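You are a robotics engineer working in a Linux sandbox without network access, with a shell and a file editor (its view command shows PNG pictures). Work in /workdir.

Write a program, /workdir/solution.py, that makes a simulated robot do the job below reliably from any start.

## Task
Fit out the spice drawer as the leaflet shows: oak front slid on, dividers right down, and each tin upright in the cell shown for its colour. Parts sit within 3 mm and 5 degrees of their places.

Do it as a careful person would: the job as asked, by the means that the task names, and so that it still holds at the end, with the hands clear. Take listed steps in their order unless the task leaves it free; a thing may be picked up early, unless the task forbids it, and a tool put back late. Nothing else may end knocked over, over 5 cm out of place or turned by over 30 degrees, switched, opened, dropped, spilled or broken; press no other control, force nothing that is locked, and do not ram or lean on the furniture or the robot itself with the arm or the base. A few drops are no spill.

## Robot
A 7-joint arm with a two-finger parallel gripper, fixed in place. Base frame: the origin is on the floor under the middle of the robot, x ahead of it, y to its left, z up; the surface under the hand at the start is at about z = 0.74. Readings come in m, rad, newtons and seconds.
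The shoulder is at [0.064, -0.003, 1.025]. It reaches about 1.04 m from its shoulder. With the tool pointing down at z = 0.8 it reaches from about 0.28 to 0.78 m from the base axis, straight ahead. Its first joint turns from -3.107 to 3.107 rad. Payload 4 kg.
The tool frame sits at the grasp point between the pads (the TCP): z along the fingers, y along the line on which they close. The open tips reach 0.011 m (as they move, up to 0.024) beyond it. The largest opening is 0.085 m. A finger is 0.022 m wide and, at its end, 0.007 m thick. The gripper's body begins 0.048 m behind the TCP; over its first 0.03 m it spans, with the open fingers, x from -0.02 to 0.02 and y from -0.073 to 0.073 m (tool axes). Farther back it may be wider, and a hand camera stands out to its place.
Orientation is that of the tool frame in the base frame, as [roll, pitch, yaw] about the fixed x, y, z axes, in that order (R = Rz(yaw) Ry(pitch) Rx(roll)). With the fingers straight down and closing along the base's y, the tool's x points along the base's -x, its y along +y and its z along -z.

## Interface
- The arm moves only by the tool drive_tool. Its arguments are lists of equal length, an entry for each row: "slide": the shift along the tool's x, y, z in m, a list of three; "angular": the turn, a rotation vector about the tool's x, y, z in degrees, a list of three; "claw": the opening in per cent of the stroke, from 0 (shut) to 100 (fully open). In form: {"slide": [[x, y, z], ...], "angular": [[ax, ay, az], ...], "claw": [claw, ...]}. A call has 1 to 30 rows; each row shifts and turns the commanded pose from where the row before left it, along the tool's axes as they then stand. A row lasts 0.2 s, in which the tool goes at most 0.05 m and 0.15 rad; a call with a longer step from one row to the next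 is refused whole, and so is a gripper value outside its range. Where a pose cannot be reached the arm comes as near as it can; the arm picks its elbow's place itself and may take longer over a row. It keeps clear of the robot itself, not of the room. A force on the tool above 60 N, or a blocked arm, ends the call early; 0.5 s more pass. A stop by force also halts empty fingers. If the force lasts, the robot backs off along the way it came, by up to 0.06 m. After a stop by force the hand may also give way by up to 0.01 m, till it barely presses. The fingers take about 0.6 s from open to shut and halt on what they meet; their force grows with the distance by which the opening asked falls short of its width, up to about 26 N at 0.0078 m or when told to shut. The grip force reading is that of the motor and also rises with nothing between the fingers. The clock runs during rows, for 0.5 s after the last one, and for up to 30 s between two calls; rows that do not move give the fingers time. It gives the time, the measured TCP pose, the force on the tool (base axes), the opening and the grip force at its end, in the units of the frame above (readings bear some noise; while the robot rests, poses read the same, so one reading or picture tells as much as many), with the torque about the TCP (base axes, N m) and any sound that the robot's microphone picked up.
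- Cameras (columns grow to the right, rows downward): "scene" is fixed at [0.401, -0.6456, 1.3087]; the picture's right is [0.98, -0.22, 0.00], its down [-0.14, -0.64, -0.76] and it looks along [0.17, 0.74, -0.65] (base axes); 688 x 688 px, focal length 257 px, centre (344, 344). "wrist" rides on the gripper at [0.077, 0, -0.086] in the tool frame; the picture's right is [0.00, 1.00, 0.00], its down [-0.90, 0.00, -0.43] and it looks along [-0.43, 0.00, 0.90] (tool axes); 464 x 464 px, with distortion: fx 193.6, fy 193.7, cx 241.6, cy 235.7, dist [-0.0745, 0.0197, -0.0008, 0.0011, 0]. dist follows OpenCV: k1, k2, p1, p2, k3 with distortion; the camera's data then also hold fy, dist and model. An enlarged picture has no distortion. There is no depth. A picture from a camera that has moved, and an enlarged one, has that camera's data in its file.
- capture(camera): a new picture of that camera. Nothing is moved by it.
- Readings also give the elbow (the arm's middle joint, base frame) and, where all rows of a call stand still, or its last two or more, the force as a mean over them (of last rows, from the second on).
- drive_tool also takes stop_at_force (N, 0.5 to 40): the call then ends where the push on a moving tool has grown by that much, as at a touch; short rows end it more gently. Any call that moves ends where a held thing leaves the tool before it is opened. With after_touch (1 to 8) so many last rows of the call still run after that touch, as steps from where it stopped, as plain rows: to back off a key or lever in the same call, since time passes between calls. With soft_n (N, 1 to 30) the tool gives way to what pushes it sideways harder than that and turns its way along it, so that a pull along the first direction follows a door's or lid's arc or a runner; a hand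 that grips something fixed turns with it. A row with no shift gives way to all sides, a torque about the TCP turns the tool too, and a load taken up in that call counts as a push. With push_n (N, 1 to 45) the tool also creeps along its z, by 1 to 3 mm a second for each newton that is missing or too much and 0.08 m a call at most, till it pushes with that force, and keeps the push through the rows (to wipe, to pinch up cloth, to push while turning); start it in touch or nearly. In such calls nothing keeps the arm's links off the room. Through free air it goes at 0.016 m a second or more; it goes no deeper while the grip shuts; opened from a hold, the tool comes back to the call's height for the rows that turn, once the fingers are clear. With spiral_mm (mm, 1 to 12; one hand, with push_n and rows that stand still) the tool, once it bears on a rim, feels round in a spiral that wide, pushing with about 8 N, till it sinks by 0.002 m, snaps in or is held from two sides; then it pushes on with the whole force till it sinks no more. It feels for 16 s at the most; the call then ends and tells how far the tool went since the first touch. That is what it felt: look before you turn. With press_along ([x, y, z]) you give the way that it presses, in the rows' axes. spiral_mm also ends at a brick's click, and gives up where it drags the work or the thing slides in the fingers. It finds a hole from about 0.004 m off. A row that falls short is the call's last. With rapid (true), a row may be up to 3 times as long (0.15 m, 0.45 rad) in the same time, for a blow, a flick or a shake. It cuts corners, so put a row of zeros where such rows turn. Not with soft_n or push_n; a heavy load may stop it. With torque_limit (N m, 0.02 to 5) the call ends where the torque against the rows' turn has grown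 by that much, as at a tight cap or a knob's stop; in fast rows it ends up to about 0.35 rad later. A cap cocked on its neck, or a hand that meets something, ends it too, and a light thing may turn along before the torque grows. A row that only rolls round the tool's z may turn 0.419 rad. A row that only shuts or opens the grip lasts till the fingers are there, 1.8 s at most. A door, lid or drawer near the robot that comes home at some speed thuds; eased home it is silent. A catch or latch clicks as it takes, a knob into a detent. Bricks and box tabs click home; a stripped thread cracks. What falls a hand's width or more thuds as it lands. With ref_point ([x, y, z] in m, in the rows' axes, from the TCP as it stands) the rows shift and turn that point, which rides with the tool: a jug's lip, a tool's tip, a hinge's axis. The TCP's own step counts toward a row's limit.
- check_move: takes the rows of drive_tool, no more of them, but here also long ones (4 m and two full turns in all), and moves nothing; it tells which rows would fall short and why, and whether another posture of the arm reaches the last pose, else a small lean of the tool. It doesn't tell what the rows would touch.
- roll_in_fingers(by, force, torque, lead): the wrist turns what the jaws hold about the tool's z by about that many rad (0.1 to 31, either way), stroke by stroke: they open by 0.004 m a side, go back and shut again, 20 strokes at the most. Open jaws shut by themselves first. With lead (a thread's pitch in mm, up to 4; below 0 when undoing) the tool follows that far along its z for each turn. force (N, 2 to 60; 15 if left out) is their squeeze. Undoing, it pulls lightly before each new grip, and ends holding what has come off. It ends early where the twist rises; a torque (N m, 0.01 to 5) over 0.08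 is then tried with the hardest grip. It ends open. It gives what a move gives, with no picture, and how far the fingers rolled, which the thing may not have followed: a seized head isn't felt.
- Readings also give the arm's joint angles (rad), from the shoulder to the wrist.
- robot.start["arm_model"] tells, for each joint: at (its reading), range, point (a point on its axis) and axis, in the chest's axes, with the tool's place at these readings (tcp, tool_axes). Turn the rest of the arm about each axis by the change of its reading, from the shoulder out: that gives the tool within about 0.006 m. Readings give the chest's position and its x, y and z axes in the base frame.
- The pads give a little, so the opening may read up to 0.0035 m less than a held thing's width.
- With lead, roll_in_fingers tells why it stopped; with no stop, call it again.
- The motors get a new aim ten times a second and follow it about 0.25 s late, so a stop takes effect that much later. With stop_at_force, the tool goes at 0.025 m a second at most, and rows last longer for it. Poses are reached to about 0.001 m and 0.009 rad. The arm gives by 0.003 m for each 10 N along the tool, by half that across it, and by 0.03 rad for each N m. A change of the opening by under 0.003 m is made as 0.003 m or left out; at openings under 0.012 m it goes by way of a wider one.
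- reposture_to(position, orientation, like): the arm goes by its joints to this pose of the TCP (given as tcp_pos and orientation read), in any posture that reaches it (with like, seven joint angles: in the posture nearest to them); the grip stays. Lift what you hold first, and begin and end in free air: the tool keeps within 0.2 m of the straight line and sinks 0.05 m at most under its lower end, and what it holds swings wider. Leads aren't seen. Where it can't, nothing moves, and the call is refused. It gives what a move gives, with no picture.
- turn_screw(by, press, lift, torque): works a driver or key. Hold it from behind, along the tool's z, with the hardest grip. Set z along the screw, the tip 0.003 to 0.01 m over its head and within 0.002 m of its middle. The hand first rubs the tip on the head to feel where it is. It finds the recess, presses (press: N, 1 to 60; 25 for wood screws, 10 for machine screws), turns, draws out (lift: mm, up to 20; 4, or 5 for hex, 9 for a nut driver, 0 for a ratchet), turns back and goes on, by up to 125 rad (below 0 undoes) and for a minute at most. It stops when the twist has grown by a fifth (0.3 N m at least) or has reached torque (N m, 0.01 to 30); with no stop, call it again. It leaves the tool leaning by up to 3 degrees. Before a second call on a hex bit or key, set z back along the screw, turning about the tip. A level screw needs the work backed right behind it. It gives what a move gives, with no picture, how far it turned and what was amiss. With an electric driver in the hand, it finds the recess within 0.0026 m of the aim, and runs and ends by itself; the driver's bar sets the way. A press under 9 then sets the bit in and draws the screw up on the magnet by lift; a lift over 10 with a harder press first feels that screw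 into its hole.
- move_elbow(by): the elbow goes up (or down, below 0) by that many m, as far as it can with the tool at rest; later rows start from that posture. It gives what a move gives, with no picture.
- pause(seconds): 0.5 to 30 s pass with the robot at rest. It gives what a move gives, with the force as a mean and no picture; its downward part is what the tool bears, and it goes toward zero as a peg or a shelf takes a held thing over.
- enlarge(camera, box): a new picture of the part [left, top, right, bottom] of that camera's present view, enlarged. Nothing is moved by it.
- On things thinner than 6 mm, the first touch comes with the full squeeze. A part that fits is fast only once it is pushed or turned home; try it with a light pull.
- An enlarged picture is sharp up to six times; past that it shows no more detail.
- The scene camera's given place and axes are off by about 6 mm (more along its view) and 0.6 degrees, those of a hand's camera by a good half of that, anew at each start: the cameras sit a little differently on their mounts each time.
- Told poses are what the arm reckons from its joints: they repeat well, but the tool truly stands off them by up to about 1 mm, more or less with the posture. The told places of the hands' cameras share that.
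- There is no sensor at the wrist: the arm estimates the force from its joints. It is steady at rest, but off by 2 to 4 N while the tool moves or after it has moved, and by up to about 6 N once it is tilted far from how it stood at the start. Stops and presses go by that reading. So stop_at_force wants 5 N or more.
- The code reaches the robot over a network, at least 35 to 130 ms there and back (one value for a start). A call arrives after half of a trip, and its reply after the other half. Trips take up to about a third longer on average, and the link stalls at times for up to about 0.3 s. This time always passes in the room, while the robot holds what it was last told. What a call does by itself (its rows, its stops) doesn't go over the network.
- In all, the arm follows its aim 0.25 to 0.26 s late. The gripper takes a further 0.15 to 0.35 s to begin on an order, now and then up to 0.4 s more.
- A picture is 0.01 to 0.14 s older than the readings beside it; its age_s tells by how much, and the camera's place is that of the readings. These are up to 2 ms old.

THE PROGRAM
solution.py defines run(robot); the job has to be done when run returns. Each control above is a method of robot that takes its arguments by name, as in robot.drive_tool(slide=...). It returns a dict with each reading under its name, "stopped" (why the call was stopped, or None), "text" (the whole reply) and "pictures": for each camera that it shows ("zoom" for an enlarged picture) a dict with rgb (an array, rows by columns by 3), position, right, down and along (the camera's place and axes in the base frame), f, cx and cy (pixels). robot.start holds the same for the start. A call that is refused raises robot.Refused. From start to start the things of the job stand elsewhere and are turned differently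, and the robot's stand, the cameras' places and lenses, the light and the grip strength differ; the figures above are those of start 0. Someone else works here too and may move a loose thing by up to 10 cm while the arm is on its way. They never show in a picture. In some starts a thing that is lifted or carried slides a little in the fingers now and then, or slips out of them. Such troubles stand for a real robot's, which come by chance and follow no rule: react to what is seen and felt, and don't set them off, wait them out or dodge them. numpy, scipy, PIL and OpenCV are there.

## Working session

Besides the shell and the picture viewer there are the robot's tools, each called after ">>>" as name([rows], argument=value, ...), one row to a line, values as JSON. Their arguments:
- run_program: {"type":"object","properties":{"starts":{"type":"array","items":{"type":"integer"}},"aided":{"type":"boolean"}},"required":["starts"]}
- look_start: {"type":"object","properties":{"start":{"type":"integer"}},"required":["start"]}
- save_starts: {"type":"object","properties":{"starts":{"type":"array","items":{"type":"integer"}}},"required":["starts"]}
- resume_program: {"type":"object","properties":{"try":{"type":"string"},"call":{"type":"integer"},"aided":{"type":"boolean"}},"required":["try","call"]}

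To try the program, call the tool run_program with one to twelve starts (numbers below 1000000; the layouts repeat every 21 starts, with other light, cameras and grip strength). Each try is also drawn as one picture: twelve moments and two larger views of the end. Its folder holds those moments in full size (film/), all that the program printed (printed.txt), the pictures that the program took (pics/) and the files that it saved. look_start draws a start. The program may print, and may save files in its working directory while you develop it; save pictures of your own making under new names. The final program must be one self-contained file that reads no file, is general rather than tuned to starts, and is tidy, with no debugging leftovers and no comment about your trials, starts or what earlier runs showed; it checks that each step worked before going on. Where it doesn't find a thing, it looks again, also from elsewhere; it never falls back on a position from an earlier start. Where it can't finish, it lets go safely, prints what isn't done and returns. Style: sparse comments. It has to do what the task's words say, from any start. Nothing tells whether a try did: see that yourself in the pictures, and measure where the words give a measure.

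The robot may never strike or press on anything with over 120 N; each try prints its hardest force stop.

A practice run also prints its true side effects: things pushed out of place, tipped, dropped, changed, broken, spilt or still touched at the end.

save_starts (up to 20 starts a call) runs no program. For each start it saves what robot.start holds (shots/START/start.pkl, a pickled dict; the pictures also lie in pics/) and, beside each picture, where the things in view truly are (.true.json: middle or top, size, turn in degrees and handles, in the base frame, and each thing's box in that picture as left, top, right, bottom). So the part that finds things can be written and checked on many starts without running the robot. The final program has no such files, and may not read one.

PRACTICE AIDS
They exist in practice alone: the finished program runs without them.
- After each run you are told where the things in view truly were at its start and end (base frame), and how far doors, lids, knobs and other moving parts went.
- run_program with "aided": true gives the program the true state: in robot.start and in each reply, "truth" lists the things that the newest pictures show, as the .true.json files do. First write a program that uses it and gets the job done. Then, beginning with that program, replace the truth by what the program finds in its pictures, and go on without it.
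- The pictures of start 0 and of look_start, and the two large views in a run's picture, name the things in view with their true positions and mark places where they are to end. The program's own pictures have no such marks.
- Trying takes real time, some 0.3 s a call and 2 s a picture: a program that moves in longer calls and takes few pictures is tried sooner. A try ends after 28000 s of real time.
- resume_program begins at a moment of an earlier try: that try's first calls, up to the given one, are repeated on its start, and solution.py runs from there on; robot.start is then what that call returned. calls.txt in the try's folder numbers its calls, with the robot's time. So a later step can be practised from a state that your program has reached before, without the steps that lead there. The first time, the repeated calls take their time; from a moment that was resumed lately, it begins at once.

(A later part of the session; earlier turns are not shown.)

View /tmp/a.png

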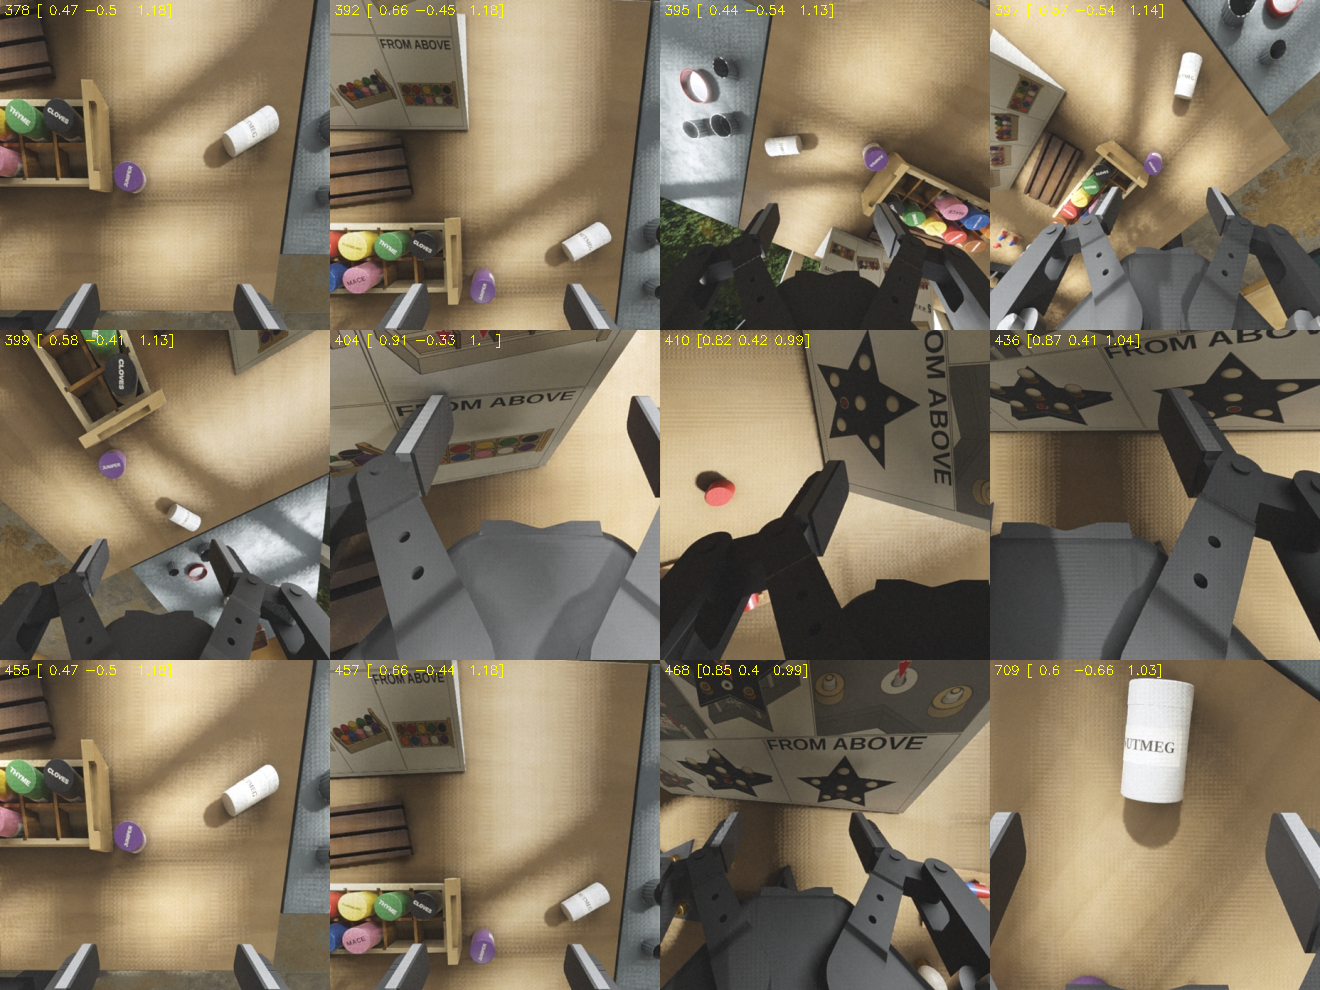

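```bash
cd /workdir && wc -l src/*.py solution.py && cat src/e_parts.py
```

```text
   130 src/a_geom.py
   128 src/b_arm.py
    69 src/c_cam.py
   336 src/d_fit.py
    22 src/dev.py
   474 src/e_parts.py
   603 src/f_job.py
  1705 solution.py
  3467 total
ON_TABLE = (0.01, 0.01, 0.0005, 0, 0, 0.1)
ANY_WAY = (0.01, 0.01, 0.01, 0.3, 0.3, 0.1)
DRAWER_SHAPE, RAILS_SHAPE, RACK_SHAPE = drawer_shape(), rails_shape(), rack_shape()

# Shapes as they show when stored, in full and when seated; the edges that tell which way round a board is;
# the top's height in store; the turns to search; the support in far views that needs no closer look.
Kind = namedtuple('Kind', 'name stored whole seated marks height yaws sure')


def divider_kind(name, size, slots, turn, sure):
    shapes = [divider_shape(size, slots, showing) for showing in (0.028, size[2], 0)]
    marks = Shape(size, divider_marks(slots), 0.002)
    return Kind(name, *shapes, marks, TABLE + RACK_FLOOR + size[2], np.arange(0, 180, turn) * DEG, sure)


FRONT_KIND = Kind('oak front', *[front_shape()] * 3, Shape(FRONT, front_marks(), 0.002),
                  TABLE + FRONT[2], np.arange(0, 360, 3) * DEG, 0.4)
LONG_KIND = divider_kind('long divider', LONG, GROOVES[2:], 1, 0.47)
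SHORT_KIND = divider_kind('short divider', SHORT, [0], 2, 0.58)
TIN_KIND = Kind('tin', Cylinder(TIN[2]), Cylinder(TIN[2]), Cylinder(0.03), None, TABLE + TIN[2], [0.0], 0.4)
KINDS = TIN_KIND, FRONT_KIND, LONG_KIND, SHORT_KIND

# The leaflet's two rows, each from the rear to the front; a tin's colour in shade, daylight and sun.
TINTS = {
    'cinnamon': ((72, 47, 32), (150, 99, 63), (200, 155, 115)),
    'paprika': ((98, 43, 34), (178, 77, 60), (240, 165, 148)),
    'turmeric': ((150, 118, 41), (216, 186, 68), (242, 230, 150)),
    'thyme': ((52, 68, 40), (101, 130, 80), (176, 205, 150)),
    'cloves': ((38, 36, 31), (72, 65, 55), (130, 122, 108)),

    'ginger': ((122, 68, 34), (204, 128, 60), (248, 190, 130)),
    'poppy seed': ((46, 54, 72), (82, 101, 136), (147, 178, 222)),
    'mace': ((122, 74, 67), (200, 137, 137), (244, 190, 195)),
    'nutmeg': ((145, 130, 110), (210, 203, 188), (238, 233, 224)),
    'juniper': ((82, 57, 78), (142, 102, 148), (226, 178, 220)),
}

# A part's place in the drawer, the height above it at which it enters, and the turns that fit as well.
Step = namedtuple('Step', 'name kind place entry turns tint')


def leaflet_steps():
    floor = FLOOR - DRAWER[2]
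    front = frame(((DRAWER[0] + FRONT[1]) / 2 + 0.0011, 0, FRONT[2] - DRAWER[2] + 0.001), np.pi / 2 * Z)
    steps = [Step('oak front', FRONT_KIND, front, 0.055, [0], None),
             Step('long divider', LONG_KIND, frame((0, 0, floor + LONG[2])), -floor, [0, 180], None)]
    for k, x in enumerate(GROOVES):
        place = frame((x, 0, floor + SHORT[2]), np.pi / 2 * Z)
        steps.append(Step(f'short divider {k + 1}', SHORT_KIND, place, -floor, [0, 180], None))
    for k, spice in enumerate(TINTS):
        place = frame(((k % 5 - 2) * PITCH, (0.5 - k // 5) * PITCH, floor + TIN[2]))
        steps.append(Step(f'{spice} tin', TIN_KIND, place, TIN[2], [45, 135, -45, -135], k))
    return steps


def tint_votes(shot, pose):
    """For a tin's lid and wall, how badly each tint explains the pixels; the pixels' weight comes last."""
    knots = np.array([[np.multiply(tint[0], 0.6), *tint, (255, 255, 255)] for tint in TINTS.values()])
    share = np.linspace(0, 1, 8, endpoint=False)[:, None]
    ramps = (knots[:, :-1, None] * (1 - share) + knots[:, 1:, None] * share).reshape(len(TINTS), -1, 3)
    usual = np.repeat([0.1, 0.5, 0.3, 0.1], 8) / 8
    viewer, out, radius = apply(inv(pose), shot.pose[:3, 3]), TIN_KIND.whole.out, TIN[0] / 2
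    facing = out[out @ viewer - radius > 0.2 * np.linalg.norm(viewer)]
    votes = np.zeros((2, len(TINTS) + 1))
    for row, rings in zip(votes, ([out[:len(out) * int(unit(viewer)[2] > 0.2)] * r for r in (0.014, 0.019)],
                                  [facing * radius - depth * Z for depth in (0.008, 0.014, 0.02, 0.026)])):
        uv = shot.pixels(apply(pose, np.vstack(rings)))
        uv = uv[shot.shows(uv)]
        if len(uv):
            colours = shot.sample(shot.rgb, uv[None])[0]
            apart = ((np.log(colours + 25)[:, None, None] - np.log(ramps + 25)) ** 2).sum(-1)
            likely = (1 + apart / 0.0075) ** -3 @ usual
            weight = np.clip((255 - colours.min(1)) / 80, 0.02, 1)
            row[:] = *-weight @ np.log(likely / (likely.sum(1, keepdims=True) + 1e-3) + 0.02), weight.sum()
    return votes


def lettering(shots, pose):
    """How clearly a line of thin strokes crosses the end of a tin that the pose takes for its lid; faintly, if that is hidden."""
    span = np.linspace(-0.02, 0.02, 81)
    disc = np.dstack([*np.meshgrid(span, span), np.zeros((81, 81))])
    kernel, marks = cv2.getStructuringElement(cv2.MORPH_ELLIPSE, (7, 7)), []
    for shot in shots:
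        uv = shot.pixels(apply(pose, disc))
        if unit(apply(inv(pose), shot.pose[:3, 3]))[2] > 0.35 and shot.shows(uv[15:-15, 15:-15]).all():
            lid = np.log(shot.sample(shot.smooth, uv) + 15).mean(2)
            strokes = cv2.morphologyEx(lid, cv2.MORPH_CLOSE, kernel) - cv2.morphologyEx(lid, cv2.MORPH_OPEN, kernel)
            bars = [cv2.warpAffine(strokes, cv2.getRotationMatrix2D((40, 40), angle, 1), (81, 81))[37:44, 12:69].mean(0)
                    for angle in range(0, 180, 6)]
            lows = np.percentile(bars, 25, axis=1)
            marks.append(lows.max() - np.median(lows))
    return max(marks, default=0.012)


def seam(shots, pose):
    """How clearly a dark line runs round a tin below the end that the pose takes for its lid."""
    out, depths, dips = TIN_KIND.whole.out, np.arange(0.013, 0.022, 0.00025), [0.0]
    for shot in shots:
        facing = out[out @ unit(apply(inv(pose), shot.pose[:3, 3])) > 0.28]
        uv = shot.pixels(apply(pose, facing[:, None] * TIN[0] / 2 - np.outer(depths, Z)))
        uv = uv[shot.shows(uv).all(1)]
        if len(uv) > 5:
            wall = np.log(shot.sample(shot.smooth, uv) + 15).mean(2)
            dips.append(np.median(np.minimum(wall[:, :-12], wall[:, 12:]) - wall[:, 6:-6], axis=0).max())
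    return max(dips)


def resting(shape, position, turn):
    """A part turned that way, with its middle over the position and its lowest point at that height."""
    pose = frame(turn=turn[:3, :3]) @ frame(shape.size[2] / 2 * Z)
    return frame(position - apply(pose, shape.hull())[:, 2].min() * Z) @ pose


def attitudes(kind):
    """The ways in which a part may lie or lean, but for turning it over."""
    if kind is TIN_KIND:
        angles = [(yaw, lean, 0) for lean in np.arange(0, 91, 15) * DEG
                  for yaw in np.linspace(0, 2 * np.pi, int(24 * np.sin(lean)) + 1, endpoint=False)]
    else:
        step = 0.016 / kind.whole.size[0]
        angles = lattice(np.arange(0, np.pi, step), (0, step, -step), np.arange(-75, 91, 15) * DEG)
    return list(Rotation.from_euler('ZYX', angles).as_matrix())


class Part:
    def __init__(self, kind, pose, shape=None):
        self.kind, self.pose, self.shape = kind, pose, shape or kind.stored
        self.size, self.votes = self.shape.size, np.zeros((2, len(TINTS) + 1))

    def corners(self, margin=0.0):
        return apply(self.pose, self.shape.corners(margin))

    def hull(self):
        return apply(self.pose, self.shape.hull())

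    def middle(self):
        return apply(self.pose, -self.size[2] / 2 * Z)

    def tipped(self):
        return tilt(self.pose) > 3 * DEG

    def flat(self):
        return abs(self.pose[2, 1]) > 0.85

    def flipped(self, axis):
        return turned_about(self.pose, self.middle(), np.pi * self.pose[:3, :3] @ axis)

    def distance(self, points):
        q = np.abs(apply(inv(self.pose), points) + self.size[2] / 2 * Z)
        if self.kind is TIN_KIND:
            q = np.stack([np.hypot(q[..., 0], q[..., 1]), q[..., 2]], -1) - self.size[1:] / 2
        else:
            q = q - self.size / 2
        return np.linalg.norm(q.clip(0), axis=-1) + q.max(-1).clip(None, 0)

    def body(self):
        """Points all through the part."""
        axes = [np.linspace(-half, half, int(half / 0.005) + 2) for half in self.size / 2]
        points = apply(self.pose, lattice(*axes) - self.size[2] / 2 * Z)
        return points[self.distance(points) < 1e-4]

    def cuts(self, things):
        """Whether the part would pass right into one of these other parts."""
        half = (self.size / 2 - 0.004).clip(0)
        core = lattice(np.arange(-half[0], half[0], 0.002), *[(-h, 0, h) for h in half[1:]])
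        core = apply(self.pose, core - self.size[2] / 2 * Z)
        return any(thing.distance(core[self.distance(core) < -0.002]).min() < -0.0015 for thing in things if thing.kind)

    def learn_tint(self, shots):
        self.votes += sum(tint_votes(shot, self.pose) for shot in shots)

    def tint_costs(self):
        return (self.votes[:, :-1] / (self.votes[:, -1:] + 10)).sum(0)


class Scene:
    """Looks about and keeps track of the drawer, the loose parts and the steps that are done.

    part is the one in the hand and held its pose in the tool frame; lost are parts as they were last known.
    """

    def __init__(self, robot):
        self.robot, self.arm = robot, Arm(robot)
        self.eye = Eye(robot, self.arm)
        self.todo, self.done = leaflet_steps(), []
        self.drawer = self.rack = self.part = self.held = None
        self.loose, self.lost, self.examined = [], [], []

    def seat(self, step):
        return Part(step.kind, self.drawer.pose @ step.place, step.kind.seated)

    def things(self):
        things = self.loose + [self.drawer, self.rack] + [self.seat(step) for step in self.done]
        return [thing for thing in things if thing and thing is not self.part]

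    def distance(self, points):
        return min(thing.distance(points).min() for thing in self.things())

    def clearance(self, points, skip=None):
        """How far the points stay from the table, the leaflet at its back and the things; and from which thing.

        The heights of table and rack are well known, so they need less of a margin.
        """
        room = [(min(points[:, 2].min() - TABLE + 0.008, (0.85 + 0.5 * (points[:, 2] - TABLE) - points[:, 0]).min()), None)]
        room += [(thing.distance(points + 0.008 * Z * (thing is self.rack)).min(), thing) for thing in self.things()
                 if thing is not skip and thing.distance(points[:1])[0] < 0.35]
        return min(room, key=lambda r: r[0])

    def high(self, tool):
        """The same tool pose, at the height for passing over everything, even if the held part slides down in the fingers."""
        top = max([TABLE + FLOOR + TIN[2]] + [part.hull()[:, 2].max() for part in self.loose if part is not self.part])
        lowest = apply(tool, hand_points(0.0))[:, 2].min()
        if self.part:
            lowest = min(lowest, apply(tool @ self.held, self.part.shape.hull())[:, 2].min() - 0.015)
        return raised(tool, max(top + 0.017 - lowest, 0))

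    def way_to(self, tool):
        here = self.high(self.arm.aim)
        rise = [here] if here[2, 3] - self.arm.aim[2, 3] > 0.002 else []
        return rise + [self.high(pose) for pose in self.arm.path(here, self.high(tool), 0.038)]

    def view_from(self, camera, yaw, lean=0.0):
        pose = tool_down((0, 0, 0), yaw, lean)
        return frame(camera - apply(pose, self.eye.mount[:3, 3])) @ pose

    def survey(self, shift=0.0):
        arm, shots = self.arm, []
        ys = np.array([-0.5, -0.2, 0.1, 0.4]) + shift
        ys = ys[::-1] if arm.pose[1, 3] > 0 else ys
        arm.go(self.high(arm.aim), width=0.085, wait=1)
        for x, y in [(0.47, y) for y in ys] + [(0.66 - abs(shift), y * 0.9) for y in ys[::-1]]:
            pose = self.view_from(np.array([x, y, TABLE + 0.44]), 0.0, 12 * DEG)
            (arm.go if shots else arm.unwind)(pose)
            tag('survey')  # DEV
            shots.append(self.eye.look(apply(arm.pose @ self.eye.mount, [[-0.75, -1.15, 1], [0.75, 0.3, 1]])))
        return shots

    def look_round(self, part, margin=0.03):
        """Close pictures of a part from three sides; of a tipped tin, two of them show its ends."""
        azimuth, shots = self.arm.azimuth(part.pose), []
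        sides, top = np.array([-110, 0, 110]) * DEG, max(part.hull()[:, 2].max(), TABLE + 0.05)
        out = 0.17 if abs(part.pose[2, 0]) > 0.5 else 0.1
        if part.kind is TIN_KIND and part.tipped():
            end = wrap(np.arctan2(*part.pose[1::-1, 2]) - azimuth + np.pi / 2, np.pi) - np.pi / 2
            sides, out = np.clip(end + np.array([0, 90, 180]) * DEG, -160 * DEG, 160 * DEG), 0.17
        above = np.r_[part.middle()[:2], top + 0.18]
        for yaw in azimuth + sides:
            views = [self.view_from(above + r * np.array([np.cos(yaw), np.sin(yaw), 0]), yaw) for r in (out, 0.1, 0.05)]
            view = next((v for v in views if np.hypot(*v[:2, 3]) > 0.3 and self.arm.spare_reach(v) > -0.03), views[1])
            self.arm.go(*self.way_to(view), width=0.085)
            tag('round ' + part.kind.name)  # DEV
            shots.append(self.eye.look(part.corners(margin)))
        return shots

    def hide_seated(self, shots):
        for shot, step in itertools.product(shots, self.done):
            if step.kind is TIN_KIND or step.kind is FRONT_KIND:
                shot.hide(self.seat(step).hull())
        return shots

    def find_drawer(self, shots):
        """Finds the drawer; the first time, its close views also calibrate the camera."""
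        height, known = TABLE + DRAWER[2], self.drawer
        area = around(known.pose, 0.13) if known else AREA
        poses = search(shots, DRAWER_SHAPE, area, height, np.arange(0, 180, 2) * DEG, 4, cell=0.003)
        pose, score = best_fit(shots, DRAWER_SHAPE, poses + ([known.pose] if known else []), ON_TABLE)
        log('drawer far', pose[:3, 3], round(score, 2))  # DEV
        if known and gap(pose, known.pose) < 0.003 and abs(wrap(heading(pose) - heading(known.pose), np.pi)) < DEG:
            return
        if score < 0.15:
            raise Trouble('the drawer is not to be seen')
        pose = pose @ frame(turn=np.pi * Z * (pose[0, 1] < 0))
        close, alone = [], []
        for x, y, z, yaw in ((-0.07, 0.03, 0.2, 90), (-0.15, 0, 0.17, 180), (0.07, 0.03, 0.2, 90), (0.19, 0, 0.17, 0)):
            self.arm.go(self.view_from(apply(pose, [x, y, z]), heading(pose) + yaw * DEG))
            tag('drawer')  # DEV
            in_view = box_corners((max(x - 0.17, -0.17), -0.075, 0), (min(x + 0.17, 0.17), 0.075, 0))
            close.append(self.eye.look(apply(pose, in_view)))
        for shot in close:
            yaws = heading(pose) + np.array([-1, 0, 1]) * DEG
            guesses = search([shot], DRAWER_SHAPE, around(pose, 0.025), height, yaws, 4, cell=0.0015, apart=0.005)
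            alone.append(best_fit([shot], DRAWER_SHAPE, guesses + [pose], (0.01, 0.01, 0.005, 0.01, 0.01, 0.03))[0])
        alone += [fit([shot], DRAWER_SHAPE, pose, ON_TABLE) for shot in shots]
        pose = fit(close + shots, DRAWER_SHAPE, raised(pose, height - pose[2, 3]), (0.01, 0.01, 0, 0, 0, 0.05),
                   (0.001, 0.002, 0.001, 0.001), None if self.done else alone)
        log('drawer', pose[:3, 3], heading(pose) / DEG, [round(support([s], DRAWER_SHAPE, pose), 2) for s in close], 'cal', self.eye.offset[:3, 3] * 1e3, rotvec(self.eye.offset) / DEG)  # DEV
        if support(close, DRAWER_SHAPE, pose) < (0.2 if self.done else 0.4):
            raise Trouble('the drawer is not to be made out')
        ends = [pose, pose @ frame(turn=np.pi * Z)]
        rank = (lambda end: end[:3, 0] @ known.pose[:3, 0]) if self.done else (lambda end: support(close, RAILS_SHAPE, end))
        self.drawer = Part(None, max(ends, key=rank), DRAWER_SHAPE)

    def missing(self, kind):
        return sum(step.kind is kind for step in self.todo) - sum(part.kind is kind for part in self.loose)

    def is_free(self, part, fixtures=True):
        """Whether the part's middle lies clear of the known parts and, with fixtures, of the drawer and the rack."""
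        middle = apply(part.pose, np.outer([-0.25, 0, 0.25], X) * part.size - 0.004 * Z)
        return all(thing.distance(middle).min() > 0.002 for thing in self.things() if thing.kind or fixtures)

    def standing(self, shots, kind, guesses):
        """The best fit for a part that stands as it is stored, and its support."""
        stances = [frame()]
        if self.rack and kind.whole.size[1] < 0.01:
            # A divider that has dropped may lean in its slot, or stand on the rack beside it.
            stances += [frame(turn=8 * DEG * X), frame(turn=-8 * DEG * X), frame((RACK[2] - RACK_FLOOR) * Z)]
        poses = [raised(guess, kind.height - guess[2, 3]) @ stance for guess in guesses for stance in stances]
        pose, score = best_fit(shots, kind.stored, poses, ON_TABLE)
        return Part(kind, frame(pose[:3, 3], heading(pose) * Z)), score

    def candidates(self, shots, kind):
        """Standing parts of a kind that the shots may show, with their support; the likeliest first."""
        near = self.rack or next((part for part in self.loose if part.kind is LONG_KIND), None)
        area = around(near.pose, 0.25) if near and kind is SHORT_KIND else AREA
        poses = search(shots, kind.stored, area, kind.height, kind.yaws, self.missing(kind) + 8)
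        fits = [self.standing(shots, kind, [pose]) for pose in poses]
        log('find', kind.name, np.round([score for _, score in fits], 2))  # DEV
        return [fits[k] for k in np.argsort([0.02 * k - score for k, (_, score) in enumerate(fits)])]

    def add(self, part, shots):
        if part.kind is TIN_KIND:
            part.learn_tint(shots)
        self.loose.append(part)

    def find(self, shots):
        """Adds the missing parts that stand: first those that show clearly, then those that a closer look bears out."""
        doubtful, misses = [], Counter()
        for kind in filter(self.missing, KINDS):
            for part, score in self.candidates(shots, kind):
                if score > kind.sure and self.missing(kind) and self.is_free(part):
                    self.add(part, shots)
                elif score > kind.sure / 2.5:
                    doubtful.append(part)
        for part in doubtful:
            kind = part.kind
            if self.missing(kind) and misses[kind.name] < 3 and self.is_free(part):
                close, yaws = self.look_round(part), heading(part.pose) + np.arange(-2, 3) * DEG
                guesses = search(close, kind.stored, around(part.pose, 0.012), kind.height, yaws, 2, 0.001, 0.003)
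                part, score = self.standing(close, kind, [part.pose] + guesses)
                score = max(score, support(close, kind.stored, as_each_shows(close, kind.stored, part.pose)))
                log('closer', kind.name, part.pose[:3, 3], 0.0, round(score, 2))  # DEV
                if score > 0.7 * kind.sure and self.is_free(part):
                    self.add(part, shots + close)
                else:
                    misses[kind.name] += 1

    def squared(self, shots, part):
        """The part's pose and support if it is taken to rest squarely on the table or on the rack."""
        shape, up = part.kind.whole, part.pose[2, :3]
        own = np.round(up / np.abs(up).max() / 1.99)
        turn = frame(turn=np.cross(part.pose[:3, :3] @ own, Z)) @ part.pose
        turn = frame(turn=np.cross(turn[:3, :3] @ own, Z)) @ turn
        poses = [resting(shape, np.r_[part.middle()[:2], TABLE + level], turn) for level in (0, RACK_FLOOR, RACK[2])]
        poses = [pose for pose in poses if np.abs(apply(pose, shape.hull()) - part.hull()).max() < 0.01]
        return best_fit(shots, shape, poses, np.r_[0.01 * (own == 0), 0.1 * (own != 0)])

    def part_near(self, shots, former, reach):
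        """The part of that kind that shows best near the former one, whichever way it lies or leans, and its support."""
        kind, shape, span = former.kind, former.kind.whole, np.arange(-reach, reach + 0.001, 0.005)
        things = [thing for thing in self.things() if thing is not former]
        shots, spot = [without(shot, things, self.drawer) for shot in shots], np.r_[former.middle()[:2], TABLE]
        shifts = lattice(span, span, (0.002, 0.016, 0.055, 0.093))
        propped = np.min([thing.distance(spot + shifts) for thing in things], axis=0) < 0.04
        shifts = shifts[propped | (shifts[:, 2] < 0.02)]
        turns = [resting(shape, spot, turn) for turn in attitudes(kind) + [former.pose]]
        poses = [fit(shots, shape, pose, ANY_WAY, (0.008, 0.004, 0.002, 0.001)) for pose in sift(shots, shape, turns, shifts, 24)]
        parts = [Part(kind, pose, shape) for pose in poses + [fit(shots, shape, former.pose, ANY_WAY)]]
        parts = [part for part in parts if not part.cuts(things)] or parts
        if kind is TIN_KIND:
            part = max(parts, key=lambda part: support(shots, shape, part.pose))
            part.pose = max((part.pose, part.flipped(Y)),
                            key=lambda end: lettering(shots, end) + seam(shots, end) + 0.004 * end[:3, 2] @ former.pose[:3, 2])
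        else:
            for part in parts:
                part.pose = max((part.flipped(axis) for axis in (0 * X, X, Y, Z)), key=lambda pose: support(shots, kind.marks, pose))
            part = max(parts, key=lambda part: support(shots, shape, part.pose) * support(shots, kind.marks, part.pose) ** 0.25)
        part.pose, score = best_fit(shots, shape, [part.pose], ANY_WAY, reaches=(0.002, 0.001))
        pose, square = self.squared(shots, part)
        log('near', kind.name, part.middle(), round(heading(part.pose) / DEG), round(tilt(part.pose) / DEG), 'support %.2f square %.2f' % (score, square), kind.marks and round(support(shots, kind.marks, part.pose), 2))  # DEV
        flat = square > 0.75 * score
        part.pose = pose if flat else part.pose
        poses = as_each_shows(shots, shape, part.pose)
        score = support(shots, shape, poses)
        if kind is TIN_KIND:
            score = score * (1 if flat else 0.8) + min(lettering(shots, part.pose) + seam(shots, part.pose), 0.1)
        else:
            score = min(score, 2 * support(shots, kind.marks, poses))
        log('  final %.2f' % score)  # DEV
        return part, 0.0 if part.cuts(things) else score

    def examine(self, part):
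        """Looks closely at a part that is not as it was stored, to see how it lies; False if it isn't there."""
        shots = self.look_round(part, 0.04)
        found, score = self.part_near(shots, part, 0.04)
        if score > 0.3:
            part.pose, part.shape = found.pose, found.shape
            if part.kind is TIN_KIND:
                part.learn_tint(shots)
        return score > 0.3

    def find_fallen(self, shots):
        """Adds missing parts that have fallen, searching where parts were lost, and for tins all over the table."""
        for former in self.lost:
            if self.missing(former.kind) and self.is_free(former, False):
                part, score = self.part_near(shots, former, 0.1)
                if score < 0.3:
                    part, score = self.part_near(self.look_round(former, 0.08), former, 0.1)
                if score > 0.25 and self.examine(part):
                    self.loose.append(part)
        if self.missing(TIN_KIND):
            spots = lattice(np.arange(0.35, 0.85, 0.15), np.arange(-0.525, 0.55, 0.15), [TIN_KIND.height])
            found = sorted((self.part_near(shots, Part(TIN_KIND, frame(spot)), 0.08) for spot in spots), key=lambda f: -f[1])
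            for part, score in found[:6]:
                if self.missing(TIN_KIND) and score > 0.15 and self.is_free(part) and self.examine(part):
                    self.loose.append(part)

    def find_rack(self, shots):
        """The long divider is stored in the rack's last row, the short ones in the other two; later the rack may shift."""
        long, shorts = ([part.pose for part in self.loose if part.kind is kind] for kind in (LONG_KIND, SHORT_KIND))
        if self.rack:
            known = self.rack.pose
            guesses = search(shots, RACK_SHAPE, around(known, 0.02), known[2, 3], heading(known) + np.arange(-8, 9) * DEG, 1)
            pose, score = best_fit(shots, RACK_SHAPE, [known] + guesses, ON_TABLE)
            log('rack', pose[:3, 3], (pose - known)[:3, 3] * 1e3, round(score, 2))  # DEV
            self.rack.pose = frame(pose[:3, 3], heading(pose) * Z) if score > 0.2 else known
        elif long and shorts:
            side = np.sign(apply(inv(long[0]), shorts[0][:3, 3])[1])
            self.rack = Part(None, long[0] @ frame((0, side * RACK_PITCH, TABLE + RACK[2] - long[0][2, 3])), RACK_SHAPE)

    def take_stock(self):
        """Finds the drawer and all that is still to go in, looking again from elsewhere for what is missing."""
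        self.lost += [part for part in self.loose if part not in self.lost]
        self.loose, shots = [], []
        for shift in (0.0, -0.12):
            shots += self.survey(shift)
            self.find_drawer(shots)
            self.find(shots)
            self.find_rack(shots)
            self.find_fallen(shots)
            if not any(map(self.missing, KINDS)):
                break
        self.lost = [part for part in self.lost if self.missing(part.kind) and self.is_free(part, False)]
        for p in self.loose: log('  part', p.kind.name, p.pose[:3, 3], round(heading(p.pose) / DEG, 1), round(tilt(p.pose) / DEG), list(TINTS)[p.tint_costs().argmin()] if p.kind is TIN_KIND else '')  # DEV

    def notice(self, shot, pose):
        """Checks that no tin stands near the pose that wasn't there before."""
        shape = TIN_KIND.stored
        for guess in search([shot], shape, around(pose, 0.12), TIN_KIND.height, [0.0], 4):
            tin = Part(TIN_KIND, fit([shot], shape, guess, ON_TABLE))
            if (support([shot], shape, tin.pose) > 0.33 and self.is_free(tin)
                    and all(gap(tin.pose, other) > 0.01 for other in self.examined)):
                self.examined.append(tin.pose)
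                log('noticed', tin.pose[:3, 3], support([shot], shape, tin.pose))  # DEV
                raise Trouble('a tin has been moved')

    def choose_tin(self, step, parts):
        """The tin that the step needs, by the best match of all their colours."""
        tints, looked = [other.tint for other in self.todo if other.kind is TIN_KIND], []
        column = tints.index(step.tint)
        while True:
            # Spare rows stand for tins that were not found.
            costs = np.array([part.tint_costs()[tints] for part in parts] + [[5.0] * len(tints)] * self.missing(TIN_KIND))
            rows, columns = linear_sum_assignment(costs)
            best, total = rows[columns == column][0], costs[rows, columns].sum()
            costs[best, column] = 1e3
            rows, columns = linear_sum_assignment(costs)
            doubtful = [k for k in (best, rows[columns == column][0]) if k < len(parts) and k not in looked]
            log('choose', step.name, 'margin', round(costs[rows, columns].sum() - total, 1))  # DEV
            if costs[rows, columns].sum() - total > 3.5 or not doubtful:
                return parts[best] if best < len(parts) else None
            looked.append(doubtful[0])
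            parts[doubtful[0]].learn_tint(self.look_round(parts[doubtful[0]], 0.0))
```

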